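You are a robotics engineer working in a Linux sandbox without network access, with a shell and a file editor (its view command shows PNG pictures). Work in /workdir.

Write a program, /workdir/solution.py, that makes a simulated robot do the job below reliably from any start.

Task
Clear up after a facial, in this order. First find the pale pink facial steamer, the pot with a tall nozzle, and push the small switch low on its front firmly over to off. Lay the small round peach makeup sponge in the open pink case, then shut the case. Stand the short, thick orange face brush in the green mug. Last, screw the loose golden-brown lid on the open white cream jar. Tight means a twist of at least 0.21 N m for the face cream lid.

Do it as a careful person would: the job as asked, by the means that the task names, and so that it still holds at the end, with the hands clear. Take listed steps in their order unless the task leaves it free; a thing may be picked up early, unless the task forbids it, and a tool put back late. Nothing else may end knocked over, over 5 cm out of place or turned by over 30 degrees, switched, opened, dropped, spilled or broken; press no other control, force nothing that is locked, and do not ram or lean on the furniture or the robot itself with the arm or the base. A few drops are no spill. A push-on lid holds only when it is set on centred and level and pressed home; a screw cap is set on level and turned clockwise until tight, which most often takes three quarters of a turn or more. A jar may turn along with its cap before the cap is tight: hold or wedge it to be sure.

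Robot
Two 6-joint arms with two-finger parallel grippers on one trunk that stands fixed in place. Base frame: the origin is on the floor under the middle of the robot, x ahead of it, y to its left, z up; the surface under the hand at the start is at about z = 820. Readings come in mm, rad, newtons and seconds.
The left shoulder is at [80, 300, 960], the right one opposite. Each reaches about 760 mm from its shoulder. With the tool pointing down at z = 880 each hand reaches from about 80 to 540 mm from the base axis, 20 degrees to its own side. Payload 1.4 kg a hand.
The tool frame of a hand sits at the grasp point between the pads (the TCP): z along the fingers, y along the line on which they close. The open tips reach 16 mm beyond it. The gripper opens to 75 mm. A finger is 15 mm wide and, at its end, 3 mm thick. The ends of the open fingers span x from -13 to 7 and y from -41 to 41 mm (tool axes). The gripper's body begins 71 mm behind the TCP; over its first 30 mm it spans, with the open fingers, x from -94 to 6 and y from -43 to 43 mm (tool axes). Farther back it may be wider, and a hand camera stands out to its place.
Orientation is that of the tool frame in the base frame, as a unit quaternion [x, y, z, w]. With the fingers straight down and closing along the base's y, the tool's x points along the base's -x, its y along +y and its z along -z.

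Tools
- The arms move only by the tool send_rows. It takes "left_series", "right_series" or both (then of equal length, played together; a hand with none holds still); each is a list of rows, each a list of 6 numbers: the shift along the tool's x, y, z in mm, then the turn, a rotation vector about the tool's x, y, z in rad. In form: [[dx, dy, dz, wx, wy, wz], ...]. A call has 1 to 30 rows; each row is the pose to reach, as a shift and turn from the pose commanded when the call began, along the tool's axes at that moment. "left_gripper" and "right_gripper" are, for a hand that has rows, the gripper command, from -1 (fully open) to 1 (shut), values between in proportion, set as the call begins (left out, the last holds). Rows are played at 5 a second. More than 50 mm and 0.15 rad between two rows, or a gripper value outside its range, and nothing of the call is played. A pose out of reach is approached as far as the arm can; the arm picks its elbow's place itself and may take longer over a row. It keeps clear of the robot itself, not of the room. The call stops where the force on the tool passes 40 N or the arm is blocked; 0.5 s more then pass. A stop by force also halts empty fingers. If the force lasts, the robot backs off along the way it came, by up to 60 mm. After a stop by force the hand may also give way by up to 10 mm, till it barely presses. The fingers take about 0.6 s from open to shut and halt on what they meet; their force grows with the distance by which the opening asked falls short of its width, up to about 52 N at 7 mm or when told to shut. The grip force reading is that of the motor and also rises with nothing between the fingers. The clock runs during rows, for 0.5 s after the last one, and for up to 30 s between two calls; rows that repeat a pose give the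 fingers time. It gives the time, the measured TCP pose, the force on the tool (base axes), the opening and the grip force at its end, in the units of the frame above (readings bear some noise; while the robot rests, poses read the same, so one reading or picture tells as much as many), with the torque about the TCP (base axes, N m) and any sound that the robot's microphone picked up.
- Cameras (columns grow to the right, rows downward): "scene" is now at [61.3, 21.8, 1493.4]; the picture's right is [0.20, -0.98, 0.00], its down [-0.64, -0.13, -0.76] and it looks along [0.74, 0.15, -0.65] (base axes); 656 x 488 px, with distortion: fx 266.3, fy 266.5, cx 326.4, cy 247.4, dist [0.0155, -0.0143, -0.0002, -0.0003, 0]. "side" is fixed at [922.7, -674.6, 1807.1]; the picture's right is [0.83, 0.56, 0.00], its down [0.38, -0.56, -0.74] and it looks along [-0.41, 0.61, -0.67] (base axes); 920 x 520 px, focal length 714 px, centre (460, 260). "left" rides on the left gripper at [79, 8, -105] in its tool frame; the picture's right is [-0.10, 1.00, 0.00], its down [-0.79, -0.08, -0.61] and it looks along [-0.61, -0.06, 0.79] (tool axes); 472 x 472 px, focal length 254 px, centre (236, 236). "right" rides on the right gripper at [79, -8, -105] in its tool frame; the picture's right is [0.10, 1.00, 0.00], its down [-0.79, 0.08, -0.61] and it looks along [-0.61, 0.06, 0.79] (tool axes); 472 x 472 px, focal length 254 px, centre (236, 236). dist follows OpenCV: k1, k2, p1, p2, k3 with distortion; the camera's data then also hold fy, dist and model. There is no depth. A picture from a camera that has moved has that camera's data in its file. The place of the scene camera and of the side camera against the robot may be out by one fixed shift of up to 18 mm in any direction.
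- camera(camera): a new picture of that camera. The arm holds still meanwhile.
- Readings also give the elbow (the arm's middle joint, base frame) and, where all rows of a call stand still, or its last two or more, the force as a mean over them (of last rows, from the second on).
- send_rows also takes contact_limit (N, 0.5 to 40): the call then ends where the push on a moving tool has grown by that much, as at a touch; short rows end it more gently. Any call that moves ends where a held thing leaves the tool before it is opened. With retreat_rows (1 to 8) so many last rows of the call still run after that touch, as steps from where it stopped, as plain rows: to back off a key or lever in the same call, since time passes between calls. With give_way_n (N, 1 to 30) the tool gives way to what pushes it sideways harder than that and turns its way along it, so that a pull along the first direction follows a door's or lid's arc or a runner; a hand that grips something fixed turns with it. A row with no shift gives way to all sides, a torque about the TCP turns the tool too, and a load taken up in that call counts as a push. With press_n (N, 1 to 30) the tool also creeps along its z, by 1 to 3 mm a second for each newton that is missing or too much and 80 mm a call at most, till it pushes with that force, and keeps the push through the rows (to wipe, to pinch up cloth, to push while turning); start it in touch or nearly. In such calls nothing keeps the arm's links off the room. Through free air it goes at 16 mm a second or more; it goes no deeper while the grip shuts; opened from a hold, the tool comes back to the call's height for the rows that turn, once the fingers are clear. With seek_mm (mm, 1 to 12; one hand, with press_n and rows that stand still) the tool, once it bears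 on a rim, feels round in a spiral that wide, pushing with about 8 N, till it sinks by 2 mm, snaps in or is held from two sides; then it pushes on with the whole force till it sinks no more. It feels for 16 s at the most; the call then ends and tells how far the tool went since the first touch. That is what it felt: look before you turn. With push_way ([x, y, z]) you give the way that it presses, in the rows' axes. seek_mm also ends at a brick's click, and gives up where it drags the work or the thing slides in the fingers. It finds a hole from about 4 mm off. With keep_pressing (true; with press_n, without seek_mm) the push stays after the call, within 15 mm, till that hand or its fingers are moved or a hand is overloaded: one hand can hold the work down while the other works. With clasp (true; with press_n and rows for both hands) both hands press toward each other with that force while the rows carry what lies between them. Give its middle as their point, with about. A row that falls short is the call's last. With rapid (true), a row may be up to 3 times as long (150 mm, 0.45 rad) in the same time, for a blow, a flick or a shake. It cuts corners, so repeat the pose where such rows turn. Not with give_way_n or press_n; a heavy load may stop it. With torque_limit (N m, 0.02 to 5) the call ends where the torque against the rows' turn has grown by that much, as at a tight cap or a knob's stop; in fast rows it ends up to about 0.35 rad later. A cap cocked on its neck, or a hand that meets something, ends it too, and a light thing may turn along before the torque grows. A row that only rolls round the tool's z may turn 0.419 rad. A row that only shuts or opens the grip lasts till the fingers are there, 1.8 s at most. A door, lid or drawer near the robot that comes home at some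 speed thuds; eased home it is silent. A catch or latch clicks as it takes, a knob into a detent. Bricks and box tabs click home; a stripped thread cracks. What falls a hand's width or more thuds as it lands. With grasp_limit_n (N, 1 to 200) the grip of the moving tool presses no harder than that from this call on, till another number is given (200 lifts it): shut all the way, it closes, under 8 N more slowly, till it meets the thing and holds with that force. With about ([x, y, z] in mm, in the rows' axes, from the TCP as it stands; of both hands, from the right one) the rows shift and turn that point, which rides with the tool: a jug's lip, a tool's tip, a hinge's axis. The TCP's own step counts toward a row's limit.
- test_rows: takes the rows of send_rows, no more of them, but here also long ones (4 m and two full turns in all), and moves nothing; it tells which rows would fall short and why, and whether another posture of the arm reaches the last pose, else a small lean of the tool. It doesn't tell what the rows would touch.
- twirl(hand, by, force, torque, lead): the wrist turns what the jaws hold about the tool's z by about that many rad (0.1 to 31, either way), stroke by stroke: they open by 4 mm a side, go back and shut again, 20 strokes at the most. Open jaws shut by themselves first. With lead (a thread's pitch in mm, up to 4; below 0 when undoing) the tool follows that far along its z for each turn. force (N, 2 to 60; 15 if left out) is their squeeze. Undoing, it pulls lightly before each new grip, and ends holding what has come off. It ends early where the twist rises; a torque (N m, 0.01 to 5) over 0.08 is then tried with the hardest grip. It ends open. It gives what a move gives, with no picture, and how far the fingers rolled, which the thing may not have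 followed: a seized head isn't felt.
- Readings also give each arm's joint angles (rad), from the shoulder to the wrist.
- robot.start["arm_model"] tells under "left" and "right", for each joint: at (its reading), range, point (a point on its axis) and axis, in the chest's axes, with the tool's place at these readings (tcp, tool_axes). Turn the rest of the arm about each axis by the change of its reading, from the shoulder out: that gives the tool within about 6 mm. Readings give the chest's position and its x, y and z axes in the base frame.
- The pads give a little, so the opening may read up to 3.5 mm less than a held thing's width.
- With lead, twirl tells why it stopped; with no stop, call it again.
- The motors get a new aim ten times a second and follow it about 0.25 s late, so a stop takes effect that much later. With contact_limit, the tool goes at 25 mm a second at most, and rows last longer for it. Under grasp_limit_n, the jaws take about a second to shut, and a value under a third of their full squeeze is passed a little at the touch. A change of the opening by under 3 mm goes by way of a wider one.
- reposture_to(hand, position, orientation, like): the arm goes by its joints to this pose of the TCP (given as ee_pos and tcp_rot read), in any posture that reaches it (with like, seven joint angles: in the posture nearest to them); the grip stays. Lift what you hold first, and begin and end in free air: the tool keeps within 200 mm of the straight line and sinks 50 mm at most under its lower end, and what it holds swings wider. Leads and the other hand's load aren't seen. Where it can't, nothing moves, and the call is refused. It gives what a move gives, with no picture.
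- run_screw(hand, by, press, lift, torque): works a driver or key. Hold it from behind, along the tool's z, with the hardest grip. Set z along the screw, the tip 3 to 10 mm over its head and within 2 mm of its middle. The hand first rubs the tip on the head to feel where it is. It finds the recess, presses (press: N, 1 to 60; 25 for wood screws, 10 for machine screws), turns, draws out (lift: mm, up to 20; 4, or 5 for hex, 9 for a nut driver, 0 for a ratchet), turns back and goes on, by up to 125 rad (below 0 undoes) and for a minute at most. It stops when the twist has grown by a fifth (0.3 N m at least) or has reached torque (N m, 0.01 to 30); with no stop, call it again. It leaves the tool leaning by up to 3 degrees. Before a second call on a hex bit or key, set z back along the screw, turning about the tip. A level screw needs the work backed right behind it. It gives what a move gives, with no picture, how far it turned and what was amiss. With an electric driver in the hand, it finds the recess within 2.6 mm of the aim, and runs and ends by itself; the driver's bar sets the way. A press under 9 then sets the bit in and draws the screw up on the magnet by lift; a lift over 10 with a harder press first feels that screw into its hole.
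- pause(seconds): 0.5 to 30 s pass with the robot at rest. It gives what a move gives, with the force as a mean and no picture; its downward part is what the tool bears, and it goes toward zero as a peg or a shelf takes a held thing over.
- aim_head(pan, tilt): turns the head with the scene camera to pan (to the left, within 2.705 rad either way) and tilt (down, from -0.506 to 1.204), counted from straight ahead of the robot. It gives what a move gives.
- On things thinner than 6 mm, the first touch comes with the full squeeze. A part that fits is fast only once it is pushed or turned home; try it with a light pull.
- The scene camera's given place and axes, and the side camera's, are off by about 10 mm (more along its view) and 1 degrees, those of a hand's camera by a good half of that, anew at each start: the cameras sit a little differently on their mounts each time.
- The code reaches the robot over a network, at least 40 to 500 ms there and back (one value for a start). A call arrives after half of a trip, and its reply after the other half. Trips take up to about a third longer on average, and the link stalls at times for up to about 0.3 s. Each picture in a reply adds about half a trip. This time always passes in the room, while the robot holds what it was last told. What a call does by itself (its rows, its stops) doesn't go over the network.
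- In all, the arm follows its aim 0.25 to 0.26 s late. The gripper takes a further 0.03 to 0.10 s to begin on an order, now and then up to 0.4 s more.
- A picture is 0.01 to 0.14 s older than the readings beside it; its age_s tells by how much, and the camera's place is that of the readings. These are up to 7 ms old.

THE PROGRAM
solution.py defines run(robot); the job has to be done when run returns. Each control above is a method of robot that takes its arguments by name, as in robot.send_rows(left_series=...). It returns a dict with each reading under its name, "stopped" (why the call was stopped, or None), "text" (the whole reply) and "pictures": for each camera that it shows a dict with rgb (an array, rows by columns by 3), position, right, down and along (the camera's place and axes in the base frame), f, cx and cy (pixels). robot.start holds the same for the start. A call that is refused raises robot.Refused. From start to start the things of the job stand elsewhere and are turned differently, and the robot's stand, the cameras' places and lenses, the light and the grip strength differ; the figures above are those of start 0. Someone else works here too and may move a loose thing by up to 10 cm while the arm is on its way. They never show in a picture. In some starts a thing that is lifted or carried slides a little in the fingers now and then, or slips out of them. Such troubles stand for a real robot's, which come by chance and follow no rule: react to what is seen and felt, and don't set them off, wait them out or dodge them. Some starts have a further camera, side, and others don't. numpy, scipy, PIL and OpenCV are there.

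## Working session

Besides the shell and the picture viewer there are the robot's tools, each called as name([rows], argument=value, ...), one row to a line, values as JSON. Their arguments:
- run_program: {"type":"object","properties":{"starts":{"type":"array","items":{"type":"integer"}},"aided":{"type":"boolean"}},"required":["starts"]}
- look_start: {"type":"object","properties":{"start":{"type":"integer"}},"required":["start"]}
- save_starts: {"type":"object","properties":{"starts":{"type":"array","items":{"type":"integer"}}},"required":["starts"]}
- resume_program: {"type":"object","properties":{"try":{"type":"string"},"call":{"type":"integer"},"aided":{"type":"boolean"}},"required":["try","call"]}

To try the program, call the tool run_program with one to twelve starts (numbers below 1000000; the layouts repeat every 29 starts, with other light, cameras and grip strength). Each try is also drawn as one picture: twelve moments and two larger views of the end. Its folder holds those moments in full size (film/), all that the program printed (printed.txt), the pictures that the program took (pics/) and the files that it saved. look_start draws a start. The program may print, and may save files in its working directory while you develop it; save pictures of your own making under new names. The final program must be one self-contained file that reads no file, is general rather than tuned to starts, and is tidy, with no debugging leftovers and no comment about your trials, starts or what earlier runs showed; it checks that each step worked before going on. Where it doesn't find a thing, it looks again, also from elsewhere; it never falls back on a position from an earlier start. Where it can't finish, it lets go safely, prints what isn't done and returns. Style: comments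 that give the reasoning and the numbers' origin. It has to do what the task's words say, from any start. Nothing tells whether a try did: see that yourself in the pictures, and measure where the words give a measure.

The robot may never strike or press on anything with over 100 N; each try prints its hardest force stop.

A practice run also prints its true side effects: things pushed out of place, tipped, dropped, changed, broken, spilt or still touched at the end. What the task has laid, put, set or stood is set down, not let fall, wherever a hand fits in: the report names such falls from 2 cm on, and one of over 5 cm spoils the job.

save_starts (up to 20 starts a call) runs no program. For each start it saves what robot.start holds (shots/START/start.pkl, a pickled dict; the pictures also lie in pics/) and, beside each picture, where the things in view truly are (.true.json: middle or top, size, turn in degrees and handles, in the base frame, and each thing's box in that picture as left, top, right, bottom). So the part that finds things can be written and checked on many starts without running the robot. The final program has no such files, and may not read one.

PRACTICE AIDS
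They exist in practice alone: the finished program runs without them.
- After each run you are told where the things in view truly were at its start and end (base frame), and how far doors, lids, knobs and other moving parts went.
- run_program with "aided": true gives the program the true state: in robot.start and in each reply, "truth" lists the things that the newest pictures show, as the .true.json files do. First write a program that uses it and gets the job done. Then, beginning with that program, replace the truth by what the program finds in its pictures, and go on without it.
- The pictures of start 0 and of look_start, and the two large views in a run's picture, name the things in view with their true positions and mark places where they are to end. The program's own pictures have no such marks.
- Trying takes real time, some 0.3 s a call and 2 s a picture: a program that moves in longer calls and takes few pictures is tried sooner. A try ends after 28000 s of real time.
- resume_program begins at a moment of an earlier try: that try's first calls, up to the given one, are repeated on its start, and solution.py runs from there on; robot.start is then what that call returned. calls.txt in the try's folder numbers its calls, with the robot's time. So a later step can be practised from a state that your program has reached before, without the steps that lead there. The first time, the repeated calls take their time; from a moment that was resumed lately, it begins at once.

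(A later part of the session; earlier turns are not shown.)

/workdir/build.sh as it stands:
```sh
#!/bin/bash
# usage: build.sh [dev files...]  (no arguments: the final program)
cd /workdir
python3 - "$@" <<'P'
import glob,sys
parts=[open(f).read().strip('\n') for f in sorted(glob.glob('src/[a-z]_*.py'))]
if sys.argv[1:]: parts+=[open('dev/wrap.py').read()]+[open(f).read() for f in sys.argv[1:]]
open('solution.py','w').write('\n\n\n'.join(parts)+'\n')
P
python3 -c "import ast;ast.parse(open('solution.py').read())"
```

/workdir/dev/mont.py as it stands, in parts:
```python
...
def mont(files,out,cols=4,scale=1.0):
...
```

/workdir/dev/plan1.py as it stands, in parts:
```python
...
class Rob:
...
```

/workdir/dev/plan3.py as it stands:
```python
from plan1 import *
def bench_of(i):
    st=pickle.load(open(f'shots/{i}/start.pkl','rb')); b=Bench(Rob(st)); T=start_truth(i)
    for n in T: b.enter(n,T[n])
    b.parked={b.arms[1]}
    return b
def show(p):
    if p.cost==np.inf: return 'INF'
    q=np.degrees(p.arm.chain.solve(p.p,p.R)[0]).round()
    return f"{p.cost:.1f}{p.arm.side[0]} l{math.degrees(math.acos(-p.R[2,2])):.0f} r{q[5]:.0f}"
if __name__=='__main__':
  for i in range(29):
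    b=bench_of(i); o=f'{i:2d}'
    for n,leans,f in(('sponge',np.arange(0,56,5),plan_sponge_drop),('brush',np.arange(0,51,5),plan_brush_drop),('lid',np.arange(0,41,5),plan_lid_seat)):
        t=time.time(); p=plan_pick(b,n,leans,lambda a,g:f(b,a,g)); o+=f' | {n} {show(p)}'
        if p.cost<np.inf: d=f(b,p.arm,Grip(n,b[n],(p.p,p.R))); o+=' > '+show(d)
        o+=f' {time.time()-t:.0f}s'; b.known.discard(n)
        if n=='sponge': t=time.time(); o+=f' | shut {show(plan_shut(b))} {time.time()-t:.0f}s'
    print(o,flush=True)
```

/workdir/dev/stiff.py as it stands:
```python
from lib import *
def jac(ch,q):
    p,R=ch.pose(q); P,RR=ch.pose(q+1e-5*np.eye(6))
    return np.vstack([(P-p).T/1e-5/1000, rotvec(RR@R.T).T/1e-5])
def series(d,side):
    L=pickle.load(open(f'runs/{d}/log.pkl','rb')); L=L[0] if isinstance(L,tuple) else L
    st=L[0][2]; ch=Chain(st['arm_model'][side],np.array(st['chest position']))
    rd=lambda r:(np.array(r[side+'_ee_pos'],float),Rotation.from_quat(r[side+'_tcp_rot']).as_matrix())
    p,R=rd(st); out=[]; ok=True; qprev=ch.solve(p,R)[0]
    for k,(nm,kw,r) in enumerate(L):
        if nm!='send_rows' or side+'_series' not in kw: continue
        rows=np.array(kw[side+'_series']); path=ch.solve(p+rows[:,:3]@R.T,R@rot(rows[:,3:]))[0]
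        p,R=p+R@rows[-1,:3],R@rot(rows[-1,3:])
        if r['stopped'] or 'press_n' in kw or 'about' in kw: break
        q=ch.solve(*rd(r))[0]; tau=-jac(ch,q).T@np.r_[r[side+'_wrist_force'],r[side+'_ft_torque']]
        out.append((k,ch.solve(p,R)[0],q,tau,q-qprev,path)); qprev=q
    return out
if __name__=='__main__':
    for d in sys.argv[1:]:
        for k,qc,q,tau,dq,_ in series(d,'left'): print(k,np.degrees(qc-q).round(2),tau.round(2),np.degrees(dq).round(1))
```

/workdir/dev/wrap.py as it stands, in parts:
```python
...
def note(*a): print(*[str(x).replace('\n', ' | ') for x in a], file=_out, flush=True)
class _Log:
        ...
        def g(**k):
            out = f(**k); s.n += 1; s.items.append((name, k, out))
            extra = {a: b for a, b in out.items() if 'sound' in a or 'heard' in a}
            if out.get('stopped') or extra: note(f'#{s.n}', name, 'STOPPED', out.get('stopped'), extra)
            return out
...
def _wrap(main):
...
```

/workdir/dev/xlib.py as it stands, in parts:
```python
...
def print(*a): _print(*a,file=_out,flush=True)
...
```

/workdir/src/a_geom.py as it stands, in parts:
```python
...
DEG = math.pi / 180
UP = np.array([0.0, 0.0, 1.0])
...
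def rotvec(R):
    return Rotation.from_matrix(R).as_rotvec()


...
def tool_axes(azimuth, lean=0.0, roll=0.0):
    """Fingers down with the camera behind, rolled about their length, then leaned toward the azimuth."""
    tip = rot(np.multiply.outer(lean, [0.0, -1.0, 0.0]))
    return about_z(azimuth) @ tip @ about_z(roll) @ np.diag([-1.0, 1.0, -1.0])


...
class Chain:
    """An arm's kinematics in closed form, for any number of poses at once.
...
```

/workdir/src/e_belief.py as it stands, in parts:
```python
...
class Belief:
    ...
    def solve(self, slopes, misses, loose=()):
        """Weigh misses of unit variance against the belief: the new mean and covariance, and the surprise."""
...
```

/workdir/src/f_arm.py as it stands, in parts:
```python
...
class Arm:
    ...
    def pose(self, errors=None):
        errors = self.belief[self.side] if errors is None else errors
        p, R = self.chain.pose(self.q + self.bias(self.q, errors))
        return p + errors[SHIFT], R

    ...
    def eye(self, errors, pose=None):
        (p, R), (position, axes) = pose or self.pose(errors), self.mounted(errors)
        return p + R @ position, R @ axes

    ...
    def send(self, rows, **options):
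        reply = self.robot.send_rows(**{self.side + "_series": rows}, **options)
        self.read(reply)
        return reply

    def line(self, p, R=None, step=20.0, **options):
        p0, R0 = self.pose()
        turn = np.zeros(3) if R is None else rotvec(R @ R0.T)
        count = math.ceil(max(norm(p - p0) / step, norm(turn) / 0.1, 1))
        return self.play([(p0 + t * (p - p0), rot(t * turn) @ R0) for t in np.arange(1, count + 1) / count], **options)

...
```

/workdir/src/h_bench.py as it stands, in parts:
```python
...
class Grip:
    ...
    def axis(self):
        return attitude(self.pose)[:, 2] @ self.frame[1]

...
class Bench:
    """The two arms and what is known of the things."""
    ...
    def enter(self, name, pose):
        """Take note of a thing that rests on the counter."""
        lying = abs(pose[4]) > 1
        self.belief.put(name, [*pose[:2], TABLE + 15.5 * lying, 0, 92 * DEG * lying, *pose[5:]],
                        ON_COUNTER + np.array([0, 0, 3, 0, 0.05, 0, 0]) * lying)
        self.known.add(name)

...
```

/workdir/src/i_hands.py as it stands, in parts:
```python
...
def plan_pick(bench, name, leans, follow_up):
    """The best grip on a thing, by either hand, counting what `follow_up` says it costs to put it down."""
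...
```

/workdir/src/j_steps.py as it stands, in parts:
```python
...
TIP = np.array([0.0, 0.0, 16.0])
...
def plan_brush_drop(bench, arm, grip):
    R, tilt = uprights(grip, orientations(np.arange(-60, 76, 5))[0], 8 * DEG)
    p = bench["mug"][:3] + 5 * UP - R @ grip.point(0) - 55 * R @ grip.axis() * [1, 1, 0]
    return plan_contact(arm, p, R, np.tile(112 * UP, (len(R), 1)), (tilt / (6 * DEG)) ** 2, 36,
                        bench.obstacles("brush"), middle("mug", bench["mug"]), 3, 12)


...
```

run_program(starts=[0,4], aided=true)

```text
start 0: the program ran to its end; ended at 102 s after 69 calls; force stops 0; side effects: none; picture: runs/011_start0/film.png
truly, at the start (base frame, mm): steamer switch middle [726.0, 165.0, 836.0], turned to 9.0 degrees (shut -9.0, open 9.0); makeup sponge middle [610.0, 30.0, 834.0]; travel soap case top [507.0, -102.0, 823.0], turned -140.0 degrees; travel soap case lid middle [533.0, -133.0, 892.0], turned to 100.0 degrees (shut 0.0, open 140.0); silicone face brush middle [509.0, 258.0, 879.0], turned -180.0 degrees; mint mug top [508.0, 537.0, 824.0], turned 56.0 degrees; face cream jar middle [417.0, 175.0, 843.0], turned 44.0 degrees; electric toothbrush middle [419.0, -380.0, 840.0], turned -90.0 degrees; mouthwash bottle middle [450.0, -450.0, 904.0], turned -90.0 degrees; mouthwash cap middle [450.0, -450.0, 982.0], turned -90.0 degrees; electric toothbrush middle [429.0, -495.0, 840.0], turned -90.0 degrees; face cream lid middle [470.0, 90.0, 826.0], turned -90.0 degrees; travel soap case middle [507.0, -102.0, 838.0], turned -140.0 degrees; tooth mug middle [517.0, 550.0, 869.0], turned 56.0 degrees; nail polish cap middle [650.0, -200.0, 858.0], turned -90.0 degrees; folded glasses middle [650.0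, 420.0, 841.0], turned -85.0 degrees
truly, at the end (base frame, mm): steamer switch middle [726.0, 165.0, 836.0], turned to 9.0 degrees (shut -9.0, open 9.0); makeup sponge middle [610.0, 30.0, 834.0]; travel soap case top [507.0, -102.0, 823.0], turned -140.0 degrees; travel soap case lid middle [533.0, -133.0, 892.0], turned to 100.0 degrees (shut 0.0, open 140.0); silicone face brush middle [509.0, 258.0, 879.0], turned -180.0 degrees; mint mug top [508.0, 537.0, 824.0], turned 56.0 degrees; face cream jar middle [417.0, 175.0, 843.0], turned 44.0 degrees; electric toothbrush middle [419.0, -380.0, 840.0], turned -90.0 degrees; mouthwash bottle middle [450.0, -450.0, 904.0], turned -90.0 degrees; face cream lid middle [470.0, 90.0, 826.0], turned -90.0 degrees; mouthwash cap middle [450.0, -450.0, 982.0], turned -90.0 degrees; electric toothbrush middle [429.0, -495.0, 840.0], turned -90.0 degrees; travel soap case middle [507.0, -102.0, 838.0], turned -140.0 degrees; nail polish cap middle [650.0, -200.0, 858.0], turned -90.0 degrees; hand soap bottle middle [520.0, -550.0, 886.0], turned -90.0 degrees; nail polish bottle middle [650.0, -200.0, 837.0], turned -90.0 degrees
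truly, parts that move: steamer switch turns from -9 (shut) to 9 (open) degrees: 9 at the start, 9 to 9 on the way, 9 at the end; travel soap case lid turns from 0 (shut) to 140 (open) degrees: 100 at the start, 100 to 100 on the way, 100 at the end; steamer nozzle turns from 0 (shut) to 45 (open) degrees: -0 at the start, -0 to -0 on the way, -0 at the end

start 4: the program ran to its end; ended at 120 s after 69 calls; force stops 0; side effects: none; picture: runs/011_start4/film.png
truly, at the start (base frame, mm): steamer switch middle [676.0, 165.0, 836.0], turned to 9.0 degrees (shut -9.0, open 9.0); makeup sponge middle [560.0, 30.0, 834.0]; travel soap case top [423.0, -95.0, 823.0], turned -151.0 degrees; travel soap case lid middle [443.0, -131.0, 892.0], turned to 100.0 degrees (shut 0.0, open 140.0); silicone face brush middle [536.0, 180.0, 879.0], turned 2.0 degrees; mint mug top [402.0, 423.0, 824.0], turned -31.0 degrees; face cream jar middle [465.0, 173.0, 843.0], turned -83.0 degrees; electric toothbrush middle [369.0, -380.0, 840.0], turned -90.0 degrees; tooth mug middle [415.0, 415.0, 869.0], turned -31.0 degrees; mouthwash bottle middle [400.0, -450.0, 904.0], turned -90.0 degrees; mouthwash cap middle [400.0, -450.0, 982.0], turned -90.0 degrees; electric toothbrush middle [379.0, -495.0, 840.0], turned -90.0 degrees; travel soap case middle [423.0, -95.0, 838.0], turned -151.0 degrees; face cream lid middle [420.0, 90.0, 826.0], turned -90.0 degrees; nail polish cap middle [600.0, -200.0, 858.0], turned -90.0 degrees; nail polish bottle middle [600.0, -200.0, 837.0], turned -90.0 degrees
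truly, at the end (base frame, mm): steamer switch middle [676.0, 165.0, 836.0], turned to 9.0 degrees (shut -9.0, open 9.0); makeup sponge middle [560.0, 30.0, 834.0]; travel soap case top [423.0, -95.0, 823.0], turned -151.0 degrees; travel soap case lid middle [443.0, -131.0, 892.0], turned to 100.0 degrees (shut 0.0, open 140.0); silicone face brush middle [536.0, 180.0, 879.0], turned 2.0 degrees; mint mug top [402.0, 423.0, 824.0], turned -31.0 degrees; face cream jar middle [465.0, 173.0, 843.0], turned -83.0 degrees; electric toothbrush middle [369.0, -380.0, 840.0], turned -90.0 degrees; face cream lid middle [420.0, 90.0, 826.0], turned -90.0 degrees; mouthwash bottle middle [400.0, -450.0, 904.0], turned -90.0 degrees; mouthwash cap middle [400.0, -450.0, 982.0], turned -90.0 degrees; electric toothbrush middle [379.0, -495.0, 840.0], turned -90.0 degrees; travel soap case middle [423.0, -95.0, 838.0], turned -151.0 degrees; nail polish cap middle [600.0, -200.0, 858.0], turned -90.0 degrees; nail polish bottle middle [600.0, -200.0, 837.0], turned -90.0 degrees; wax pot middle [640.0, -372.0, 864.0], turned -110.0 degrees
truly, parts that move: steamer switch turns from -9 (shut) to 9 (open) degrees: 9 at the start, 9 to 9 on the way, 9 at the end; travel soap case lid turns from 0 (shut) to 140 (open) degrees: 100 at the start, 100 to 100 on the way, 100 at the end; steamer nozzle turns from 0 (shut) to 45 (open) degrees: -0 at the start, -0 to -0 on the way, -0 at the end
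```

```bash
cd /workdir && cat > dev/stiff2.py <<'P'
from stiff import *
def plot(panels,cols,w=250,h=200):
    ims=[]
    for title,curves in panels:
        im=np.full((h,w,3),255,np.uint8); A=np.vstack([c for c in curves]); lo,hi=A.min(0),A.max(0); hi=np.maximum(hi,lo+1e-6)
        f=lambda c:np.column_stack([(c[:,0]-lo[0])/(hi[0]-lo[0])*(w-20)+10,h-10-(c[:,1]-lo[1])/(hi[1]-lo[1])*(h-40)]).astype(np.int32)
        z=f(np.zeros((1,2)))[0]; cv2.line(im,(int(z[0]),0),(int(z[0]),h),(220,220,220)); cv2.line(im,(0,int(z[1])),(w,int(z[1])),(220,220,220))
        for c,col in zip(curves,[(0,0,220),(0,160,0),(220,0,0),(0,0,0)]):
            cv2.polylines(im,[f(c)],False,col,1,cv2.LINE_AA)
            for p in f(c): cv2.circle(im,tuple(p.tolist()),2,col,-1)
        cv2.putText(im,title,(3,12),0,.4,(0,0,0)); cv2.putText(im,f'x {lo[0]:.2f}..{hi[0]:.2f} y {lo[1]:.2f}..{hi[1]:.2f}',(3,25),0,.38,(0,0,0)); ims.append(im)
    mont(ims,'v/a.png',cols)
if __name__=='__main__':
  panels=[]
  for d in sys.argv[1:]:
    S=series(d,'left'); L=pickle.load(open(f'runs/{d}/log.pkl','rb'))[0]; st=L[0][2]; ch=Chain(st['arm_model']['left'],np.array(st['chest position']))
    qc=np.degrees([s[1] for s in S]); q=np.degrees([s[2] for s in S])
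    tau=np.array([-jac(ch,s[2]).T@np.r_[L[s[0]][2].get('left_mean force',L[s[0]][2]['left_wrist_force']),L[s[0]][2]['left_ft_torque']] for s in S])
    seg=[slice(23*i,23*i+23) for i in range(3)]
    panels+=[(f'{d} j{j+1} q vs cmd',[np.column_stack([qc[s,j]-qc[s,j][0],q[s,j]-qc[s,j][0]]) for s in seg]) for j in range(6)]
    panels+=[(f'j{j+1} tau vs e',[np.column_stack([qc[s,j]-q[s,j],tau[s,j]]) for s in seg]) for j in range(6)]
  print([k for k in L[5][2] if 'left' in k])
  plot(panels,6)
P
python3 dev/stiff2.py 011_start0 011_start4
```

```text
['left_ee_pos', 'left_tcp_rot', 'left_wrist_force', 'left_mean force', 'left_ft_torque', 'left_width', 'left_finger_force', 'left_joint angles', 'left_elbow', "left joints allow a turn about the tool's z of"]
```

View /workdir/v/a.png

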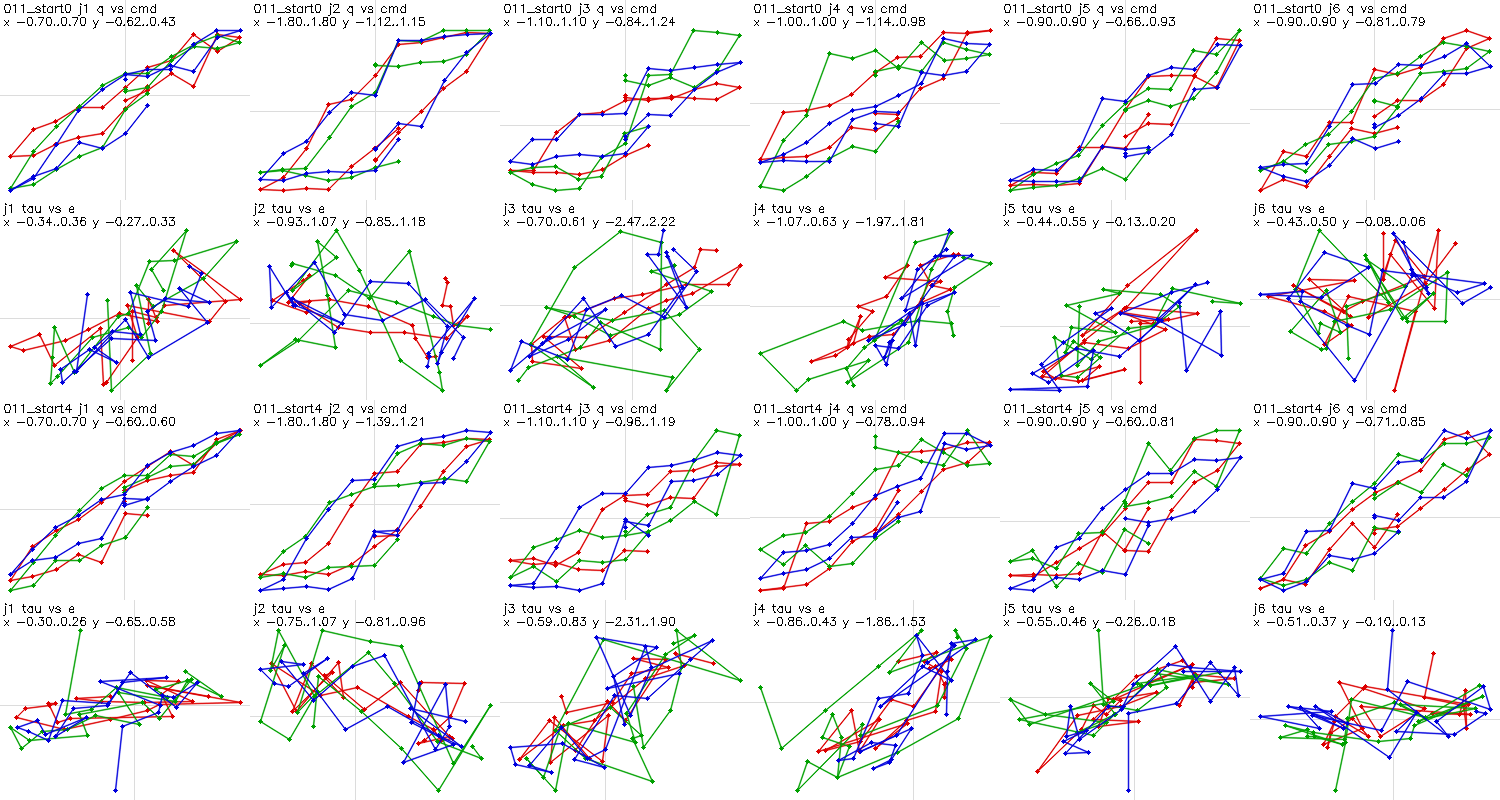

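```bash
cd /workdir && cat > dev/stiff3.py <<'P'
from stiff2 import *
panels=[]
for d in sys.argv[1:]:
    S=series(d,'left'); L=pickle.load(open(f'runs/{d}/log.pkl','rb'))[0]
    qc=np.degrees([s[1] for s in S]); q=np.degrees([s[2] for s in S])
    a=np.degrees([L[s[0]][2]['left_joint angles'] for s in S])[:,[0,1,3,4,5,6]]
    sg=np.sign([np.corrcoef(a[:,j],q[:,j])[0,1] for j in range(6)]); a=a*sg; off=(q-a).mean(0); a+=off
    print(sg,off,(q-a).std(0)); print(L[5][2]['left_joint angles'],L[5][2]['left_ee_pos'],L[5][2]['left_tcp_rot'],L[5][2]['left_elbow'])
    print([L[k][2]['right_ee_pos'] for k in (3,4,5,6,30,50)],[L[k][2]['right_joint angles'] for k in (3,4,5,30)])
    seg=[slice(23*i,23*i+23) for i in range(3)]
    panels+=[(f'{d} j{j+1} a vs cmd',[np.column_stack([qc[s,j]-qc[s,j][0],a[s,j]-qc[s,j][0]]) for s in seg]) for j in range(6)]
plot(panels,6)
P
python3 dev/stiff3.py 011_start0 011_start4
```

```text
[-1. -1.  1.  1.  1.  1.] [  0.01  90.   -13.78 -76.22 -90.    -0.01] [0.04 0.05 0.09 0.08 0.06 0.06]
[0.005, 0.141, 0.0, 1.559, 1.274, 1.58, 0.01] [364.5, 299.4, 1005.2] [-0.003, 0.996, 0.004, 0.084] [116.9, 300.0, 1220.8]
[[397.1, -303.1, 884.4], [397.1, -303.1, 884.4], [397.1, -303.1, 884.4], [397.1, -303.1, 884.4], [397.1, -303.0, 884.4], [397.1, -303.0, 884.3]] [[-0.005, 0.468, 0.0, 1.628, 1.045, 1.578, -0.003], [-0.005, 0.468, 0.0, 1.628, 1.045, 1.578, -0.003], [-0.005, 0.468, 0.0, 1.628, 1.045, 1.578, -0.003], [-0.005, 0.468, 0.0, 1.628, 1.045, 1.578, -0.003]]
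[-1. -1.  1.  1.  1.  1.] [ -0.    90.07 -13.63 -76.3  -90.01  -0.  ] [0.04 0.06 0.09 0.09 0.07 0.05]
[0.003, 0.136, 0.0, 1.56, 1.274, 1.578, 0.014] [364.0, 299.4, 1006.0] [-0.005, 0.996, 0.003, 0.085] [115.9, 300.0, 1221.9]
[[396.4, -299.6, 884.3], [396.4, -299.6, 884.3], [396.4, -299.6, 884.3], [396.4, -299.6, 884.3], [396.4, -299.7, 884.3], [396.4, -299.8, 884.3]] [[0.005, 0.466, 0.0, 1.63, 1.047, 1.576, -0.005], [0.005, 0.466, 0.0, 1.63, 1.047, 1.576, -0.005], [0.005, 0.466, 0.0, 1.63, 1.047, 1.576, -0.005], [0.005, 0.466, 0.0, 1.63, 1.047, 1.576, -0.005]]
```

View /workdir/v/a.png

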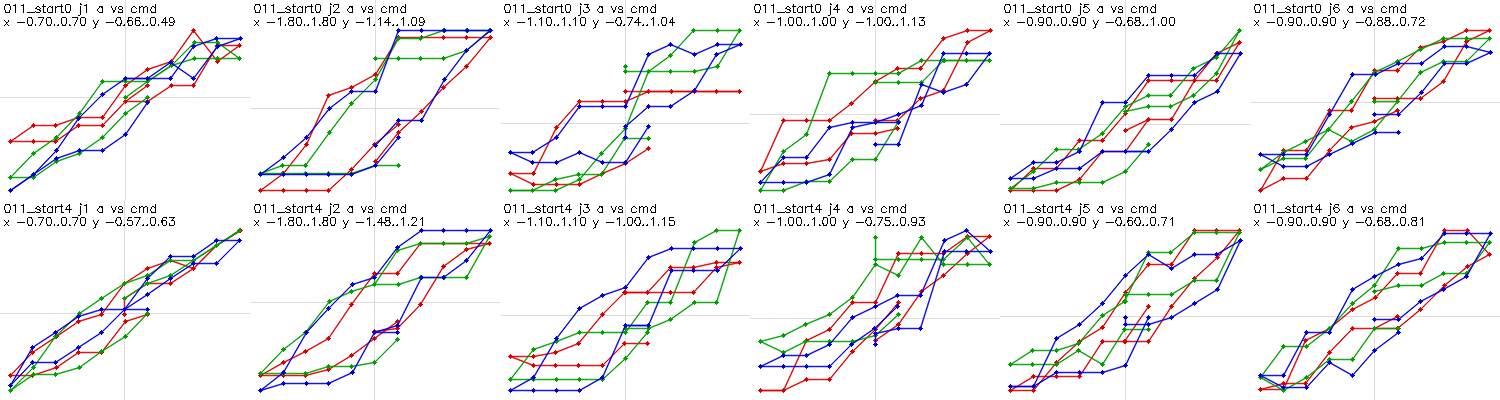

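```bash
cd /workdir && cat > dev/stiff4.py <<'P'
from stiff import *
np.set_printoptions(precision=2)
for d,side in (('011_start0','left'),('011_start4','left'),('010_start0','left'),('009_start0','left'),('005_start4','left'),('005_start0','left'),('008_start0','left')):
    S=series(d,side)
    if len(S)<10: continue
    q=np.degrees([s[2] for s in S]); out=[]
    for j in range(6):
        best=(9,)
        for dd in np.arange(0,1.3,.05):
            for off in np.arange(-.5,.5,.05):
                res=[]
                for i in range(1,len(S)):
                    x=q[i-1,j]
                    for c in np.degrees(S[i][5][:,j])+off: x=min(max(x,c-dd),c+dd)
                    res.append(x-q[i,j])
                best=min(best,(np.sqrt(np.mean(np.minimum(np.square(res),.25))),dd,off))
        out.append(best)
    print(d,len(S),'rms',np.array(out)[:,0],'d',np.array(out)[:,1],'off',np.array(out)[:,2],flush=True)
P
python3 dev/stiff4.py; grep -n "commanded" -r runs/*/calls.txt | head -5; python3 - <<'P'
import pickle
L=pickle.load(open('/workdir/runs/010_start0/log.pkl','rb'))[0]
for k in (46,47): print(L[k][0],{a:b for a,b in L[k][1].items() if 'series' not in a}); print(L[k][2]['text'][:1500])
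P
```

```text
011_start0 69 rms [0.09 0.14 0.15 0.18 0.12 0.11] d [0.15 0.65 0.4  0.35 0.2  0.2 ] off [-0.   -0.05  0.1   0.05 -0.05 -0.  ]
011_start4 69 rms [0.07 0.15 0.19 0.16 0.13 0.12] d [0.15 0.6  0.3  0.3  0.25 0.25] off [ 0.05 -0.1  -0.05  0.15 -0.    0.05]
010_start0 33 rms [0.11 0.15 0.25 0.2  0.12 0.13] d [0.2 0.8 0.5 0.3 0.3 0.4] off [-0.05  0.05  0.2  -0.   -0.05 -0.05]
009_start0 25 rms [0.15 0.19 0.3  0.24 0.17 0.15] d [0.3  0.8  0.4  0.15 0.35 0.3 ] off [-0.15  0.15  0.35 -0.1   0.05 -0.  ]
005_start4 37 rms [0.15 0.2  0.24 0.19 0.25 0.13] d [0.15 0.4  0.4  0.35 0.35 0.3 ] off [ 0.05 -0.05 -0.1   0.15  0.05  0.05]
005_start0 37 rms [0.24 0.25 0.27 0.25 0.25 0.22] d [0.25 0.5  0.55 0.5  0.3  0.25] off [-0.05  0.1  -0.   -0.   -0.05 -0.05]
008_start0 33 rms [0.1  0.2  0.3  0.34 0.11 0.12] d [0.25 0.9  0.7  0.15 0.3  0.3 ] off [-0.1   0.3   0.45 -0.2  -0.    0.05]
send_rows {'about': [0.40983319922916456, -0.05218251989304678, 19.863425025749653], 'press_n': 12, 'push_way': [0.18076205139608958, 0.0048753853518441114, 0.9835147743642433], 'torque_limit': 0.45}
clock: 57.1
left_ee_pos: [422.6, 176.4, 879.3]
left_tcp_rot: [0.509, 0.855, -0.04, 0.09]
left_wrist_force: [-5.5, 1.5, 11.4]
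left_ft_torque: [-0.15, -0.13, 0.03]
left_width: 59.8
left_finger_force: 30.4
left_joint angles: [0.354, 0.45, 0.0, 1.656, 0.873, 1.459, -0.71]
left_elbow: [187.1, 252.9, 1198.0]
right_ee_pos: [81.5, -554.4, 1032.1]
right_tcp_rot: [0.672, 0.733, -0.066, 0.08]
right_wrist_force: [0.6, -1.8, 1.6]
right_ft_torque: [-0.01, -0.03, -0.03]
right_width: 75.0
right_finger_force: 0.0
right_joint angles: [-1.494, -0.068, 0.0, 1.667, 1.333, 1.559, -0.009]
right_elbow: [60.0, -301.9, 1223.1]
left joints allow a turn about the tool's z of: [1.222, -2.967]
chest position: [-0.2, -0.1, 959.9]
chest axes: [[1.0, 0.0, 0.0002], [0.0, 1.0, 0.0001], [-0.0002, -0.0001, 1.0]]
head pan, tilt: [0.298, 0.901]
camera {'camera': 'left'}
taken
```

```bash
cd /workdir && cat > dev/e2.py <<'P'
def main(robot):
    bench = Bench(robot); arm = bench.arms[0]; ch = arm.chain; st = {'c': arm.reading}
    def go(qs, **k):
        p0, R0 = st['c']; P, R = ch.pose(np.array(qs))
        r = arm.send([[*map(float, R0.T @ (p - p0)), *map(float, rotvec(R0.T @ A))] for p, A in zip(P, R)], **k); st['c'] = (P[-1], R[-1]); return r
    def jac(q):
        p, R = ch.pose(q); P, RR = ch.pose(q + 1e-5 * np.eye(6)); return ((P + RR @ TIP) - (p + R @ TIP)).T / 1e-5 / 1000
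    q = arm.q; q1 = ch.solve(arm.reading[0] + [-30, 0, 60], tool_axes(0., 10 * DEG))[0]; go(np.linspace(q, q1, 8)[1:], left_gripper=1.0); q = q1
    K = np.array([80, 80, 80, 10, 10, 10.])
    for p, R in ((np.array([400, 330, 836.]), tool_axes(0., 0 * DEG, 50 * DEG)), (np.array([400, 330, 836.]), tool_axes(0.3, 25 * DEG)), (np.array([560, 340, 834.]), tool_axes(-.4, 30 * DEG, 20 * DEG))):
        q1 = ch.solve(p + 70 * UP, R)[0]; go(np.linspace(q, q1, 16)[1:]); q = q1
        q1 = ch.solve(p - 3 * UP, R)[0]; go(np.linspace(q, q1, 12)[1:]); q = q1
        for F in ([0, 0, -3], [0, 0, -8], [0, 0, -14], [0, 0, -20], [0, 4, -20], [0, -4, -20], [0, 0, -25], [0, 0, -14], [0, 0, 0]):
            qn = q1 + jac(q1).T @ F / K; r = go(list(np.linspace(q, qn, 6)[1:]) + [qn] * 3); q = qn
            note(F, 'p', arm.reading[0] - p, np.degrees(rotvec(arm.reading[1] @ R.T)), 'F', np.array(r['left_mean force']), arm.torque.tolist(), 'e', np.degrees(q - arm.q), 'tau', jac(arm.q).T @ -np.array(r['left_mean force']))
        q1 = ch.solve(p + 70 * UP, R)[0]; go(np.linspace(q, q1, 8)[1:]); q = q1
run = _wrap(main)
P
./build.sh dev/e2.py
```

```text
(no output)
```

run_program(starts=[0], aided=true)

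```text
start 0: the program ran to its end; ended at 86 s after 37 calls; force stops 0; side effects: none; picture: runs/012_start0/film.png
truly, at the start (base frame, mm): steamer switch middle [726.0, 165.0, 836.0], turned to 9.0 degrees (shut -9.0, open 9.0); makeup sponge middle [610.0, 30.0, 834.0]; travel soap case top [507.0, -102.0, 823.0], turned -140.0 degrees; travel soap case lid middle [533.0, -133.0, 892.0], turned to 100.0 degrees (shut 0.0, open 140.0); silicone face brush middle [509.0, 258.0, 879.0], turned -180.0 degrees; mint mug top [508.0, 537.0, 824.0], turned 56.0 degrees; face cream jar middle [417.0, 175.0, 843.0], turned 44.0 degrees; electric toothbrush middle [419.0, -380.0, 840.0], turned -90.0 degrees; mouthwash bottle middle [450.0, -450.0, 904.0], turned -90.0 degrees; mouthwash cap middle [450.0, -450.0, 982.0], turned -90.0 degrees; electric toothbrush middle [429.0, -495.0, 840.0], turned -90.0 degrees; face cream lid middle [470.0, 90.0, 826.0], turned -90.0 degrees; travel soap case middle [507.0, -102.0, 838.0], turned -140.0 degrees; tooth mug middle [517.0, 550.0, 869.0], turned 56.0 degrees; nail polish cap middle [650.0, -200.0, 858.0], turned -90.0 degrees; folded glasses middle [650.0, 420.0, 841.0], turned -85.0 degrees
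truly, at the end (base frame, mm): steamer switch middle [726.0, 165.0, 836.0], turned to 9.0 degrees (shut -9.0, open 9.0); makeup sponge middle [610.0, 30.0, 834.0]; travel soap case top [507.0, -102.0, 823.0], turned -140.0 degrees; travel soap case lid middle [533.0, -133.0, 892.0], turned to 100.0 degrees (shut 0.0, open 140.0); silicone face brush middle [509.0, 258.0, 879.0], turned -180.0 degrees; mint mug top [508.0, 537.0, 824.0], turned 56.0 degrees; face cream jar middle [417.0, 175.0, 843.0], turned 44.0 degrees; electric toothbrush middle [419.0, -380.0, 840.0], turned -90.0 degrees; folded glasses middle [650.0, 420.0, 841.0], turned -85.0 degrees; mouthwash bottle middle [450.0, -450.0, 904.0], turned -90.0 degrees; mouthwash cap middle [450.0, -450.0, 982.0], turned -90.0 degrees; tooth mug middle [517.0, 550.0, 869.0], turned 56.0 degrees; electric toothbrush middle [429.0, -495.0, 840.0], turned -90.0 degrees; comb middle [765.0, 310.0, 822.0], turned -82.0 degrees; jade bangle middle [755.0, 440.0, 825.0], turned -90.0 degrees; left bench drawer middle [560.0, 396.0, 669.0], slid to 0.0 (shut 0.0, open 400.0)
truly, parts that move: steamer switch turns from -9 (shut) to 9 (open) degrees: 9 at the start, 9 to 9 on the way, 9 at the end; travel soap case lid turns from 0 (shut) to 140 (open) degrees: 100 at the start, 100 to 100 on the way, 100 at the end; left bench drawer slides from 0 (shut) to 400 (open) mm: 0 at the start, 0 to 0 on the way, 0 at the end
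```

```bash
cd /workdir && cat runs/012_start0/out.txt | cut -c1-250
```

```text
[0, 0, -3] p [ 0.8 -0.1 -1.3] [ 0.3 -0.6 -0.3] F [-1.1  0.1  3.3] [0.02, 0.0, 0.02] e [ 0.1 -1.3  0.1 -0.1  0.3  0.2] tau [-0.1 -0.9  0.2 -0.4  0.   0. ]
[0, 0, -8] p [ 0.9  0.6 -1.6] [ 0.3 -0.4 -0.2] F [ 0.9 -0.   8.7] [0.0, 0.08, 0.0] e [ 0.1 -2.1  1.1 -1.4  1.1  0.1] tau [ 0.  -2.9  2.  -0.   0.3 -0. ]
[0, 0, -14] p [ 0.6  0.7 -2.5] [ 0.4 -0.3 -0.2] F [ 0.4 -0.2 14.7] [0.02, 0.02, -0.01] e [ 0.1 -3.5  1.8 -2.4  1.9  0.1] tau [ 0.1 -4.8  2.9 -0.4  0.4 -0. ]
[0, 0, -20] p [ 0.5  0.6 -3. ] [ 0.4 -0.2 -0.2] F [ 0.6  0.5 19.5] [-0.03, 0.03, -0.05] e [ 0.1 -4.7  2.6 -3.6  2.9  0.1] tau [-0.1 -6.3  4.  -0.5  0.5 -0. ]
[0, 4, -20] p [ 0.5  2.5 -3.1] [ 0.7 -0.3  0.1] F [-1.7 -2.8 19.2] [-0.23, -0.05, -0.01] e [ 0.9 -4.7  2.3 -4.4  6.8 -0.6] tau [ 0.9 -5.9  2.9 -1.2  1.  -0. ]
[0, -4, -20] p [ 0.9 -2.1 -2.8] [-0.2 -0.2 -0.2] F [-2.4  3.1 18.4] [0.05, -0.06, -0.05] e [-0.7 -4.7  2.9 -2.7 -0.7  0.6] tau [-1.1 -5.7  2.8 -1.1 -0.1  0.2]
[0, 0, -25] p [ 0.6 -0.1 -3.5] [ 0.3 -0.1 -0.2] F [-0.9  0.4 23.4] [-0.05, -0.08, -0.02] e [ 0.2 -5.7  3.4 -4.6  3.8  0. ] tau [-0.2 -7.4  4.2 -1.   0.5  0. ]
[0, 0, -14] p [ 0.9  0.6 -2.3] [ 0.2 -0.1 -0.1] F [ 0.2 -0.2 13.4] [0.05, 0.0, 0.04] e [ 0.  -3.2  2.2 -2.9  2.1  0.1] tau [ 0.1 -4.3  2.6 -0.4  0.4 -0. ]
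[0, 0, 0] p [ 0.8  0.  -1.2] [-0.1 -0.3 -0.1] F [-0.4 -0.2  1. ] [-0.03, -0.02, -0.01] e [-0.  -0.3  0.1 -0.1  0.2  0.1] tau [ 0.  -0.3  0.  -0.1  0.   0. ]
[0, 0, -3] p [-0.2 -0.2  0.1] [-0.2 -0.3 -0. ] F [-3.   0.6  3.8] [-0.06, -0.1, 0.01] e [-0.1 -1.3  0.6  0.8  0.2  0. ] tau [-0.3 -0.8 -0.1 -0.5 -0.2  0.1]
[0, 0, -8] p [-0.6 -0.3 -0.5] [-0.1 -0.1 -0. ] F [-1.3  0.7  9.5] [-0.09, -0.01, 0.03] e [-0.  -2.4  1.5  2.7 -0.2 -0. ] tau [-0.3 -2.9  2.1  0.3 -0.2  0. ]
[0, 0, -14] p [-1.4 -0.9 -1.2] [-0.2  0.2  0.1] F [ 0.2  0.6 15.2] [-0.07, -0.07, -0.02] e [ 0.  -3.7  2.8  4.6 -0.5 -0.2] tau [-0.2 -5.   4.2  1.1 -0.2  0. ]
[0, 0, -20] p [-3.5 -1.3 -2.3] [-0.3  0.8 -0.1] F [-1.7  1.  20.4] [-0.06, -0.1, -0.04] e [ 0.1 -5.   4.   6.5 -0.7 -0. ] tau [-0.4 -6.4  4.8  0.9 -0.4  0.1]
[0, 4, -20] p [-3.5  2.  -2.5] [0.4 0.9 0.3] F [-1.  -2.4 21.3] [-0.13, -0.05, -0.01] e [ 0.8 -4.8  4.   6.1  2.8 -0.9] tau [ 0.8 -6.7  5.3  1.1  0.2 -0.1]
[0, -4, -20] p [-3.4 -2.6 -2.2] [-0.5  0.7 -0.2] F [-1.1  3.9 20.3] [0.07, -0.14, 0.01] e [-0.8 -5.1  3.9  7.  -4.7  0.8] tau [-1.4 -6.5  5.1  1.1 -0.9  0.2]
[0, 0, -25] p [-7.3 -0.9 -7.5] [-0.3  1.7  0. ] F [ 1.1 -0.1 23.4] [0.02, -0.1, 0.06] e [-0.  -5.5  4.5  8.5 -0.9 -0.1] tau [ 0.1 -7.7  6.6  1.7 -0.1 -0. ]
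[0, 0, -14] p [-1.2 -1.2 -1.4] [-0.1  0.3 -0.1] F [-1.3  0.9 15.3] [-0.02, -0.12, -0.01] e [ 0.2 -3.5  3.   4.5 -0.6 -0.1] tau [-0.4 -4.8  3.6  0.7 -0.3  0.1]
[0, 0, 0] p [ 0.4 -0.6  0.5] [ 0.  -0.2 -0.1] F [-0.3  0.7  2.8] [-0.07, 0.02, -0.04] e [ 0.1 -0.6  0.2 -0.5 -0.   0. ] tau [-0.3 -0.9  0.7  0.1 -0.2  0. ]
[0, 0, -3] p [-0.3 -0.2  1.5] [ 0.2 -0.3  0. ] F [ 0.1 -0.5  4.6] [0.03, 0.09, 0.06] e [ 0.1 -1.7  0.5  1.   0.5 -0.2] tau [ 0.3 -2.2  1.4  0.3  0.3 -0.1]
[0, 0, -8] p [-1.   0.3  0.3] [0.1 0.  0.1] F [-0.7 -0.3  9.3] [-0.01, -0.01, 0.04] e [-0.  -3.3  1.7  2.9  1.6 -0.4] tau [ 0.1 -4.4  2.6  0.5  0.4 -0.1]
[0, 0, -14] p [-1.7 -0.8 -1.2] [ 0.1  0.3 -0.1] F [-0.9 -0.1 14.7] [-0.03, 0.04, 0.02] e [ 0.1 -5.2  3.1  5.1  2.9 -0.6] tau [ 0.  -7.   4.2  0.8  0.6 -0.1]
[0, 0, -20] p [-5.3 -0.2 -4.3] [0.1 1.1 0.2] F [ 1.   0.1 20.4] [0.0, -0.05, -0.01] e [ 0.  -7.2  3.9  7.4  4.  -1. ] tau [ -0.  -10.    6.5   1.6   0.7  -0.1]
[0, 4, -20] p [-3.6  2.3 -2.9] [0.2 1.1 0.4] F [-2.2 -4.2 19.7] [-0.09, -0.07, -0.01] e [ 1.3 -6.9  4.7  5.9  7.9 -1.9] tau [ 2.  -9.1  5.   0.6  1.4 -0.3]
[0, -4, -20] p [-5.3 -4.6 -4.3] [-0.5  1.2 -0.3] F [ 0.8  4.4 20.3] [0.02, -0.06, -0.02] e [-1.1 -7.2  4.2  8.1  0.5 -0.1] tau [ -2.2 -10.    6.6   1.7   0.    0. ]
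[0, 0, -25] p [-6.1 -1.3 -5.9] [-0.1  1.4  0. ] F [ 0.9  0.6 24.7] [-0.04, -0.1, -0.02] e [ 0.1 -8.7  5.2  9.2  5.3 -1.1] tau [ -0.3 -12.    7.8   1.9   0.8  -0.2]
[0, 0, -14] p [-2.3 -0.2 -1.5] [-0.1  0.3  0.1] F [-2.6 -0.5 14. ] [0.0, -0.12, -0.04] e [-0.  -5.3  2.9  5.3  3.  -0.7] tau [ 0.1 -6.4  3.4  0.3  0.6 -0.1]
[0, 0, 0] p [ 2.2 -0.9  2.5] [-0.4 -0.6 -0.2] F [-2.  -0.4  1. ] [-0.07, 0.04, 0.0] e [-0.  -0.4  0.4 -0.3  0.5 -0. ] tau [ 0.1 -0.2 -0.4 -0.4  0.1 -0. ]
cpu 0.685057982
```

```bash
cd /workdir
cat > dev/z2.py <<'P'
from plan3 import *
items,looks=pickle.load(open('runs/010_start0/log.pkl','rb'))
b=Bench(Rob(items[0][2]))
for n,p in looks[0]['belief'].items(): b.enter(n,p); print(n,p)
b.parked=set(b.arms)
def f(a,g):
    d=plan_brush_drop(b,a,g); print(a.side,np.degrees(np.arcsin(g.axis()[0])),show(d)); return d
print(show(plan_pick(b,'brush',np.arange(0,51,5),f)))
P
python3 dev/z2.py
```

```text
jar [417.19 182.93 819.99   0.    -0.    -0.05   0.  ]
brush [498.24 261.01 835.34   0.     1.61   0.47   0.  ]
sponge [609.98  35.21 820.     0.     0.    -0.04   0.  ]
steamer [729.49 172.07 820.     0.     0.    -0.01   0.  ]
lid [468.86  96.51 820.     0.    -0.     0.02   0.  ]
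case [505.34 -97.41 820.     0.    -0.     3.83   1.78]
mug [511.91 550.64 820.     0.     0.     0.02   0.  ]
left -57.843923804479154 INF
left -62.809552062234395 INF
left -67.7611431807753 INF
left -52.86992047476483 INF
left -72.68659665426642 INF
left -47.89054296848495 INF
INF
```

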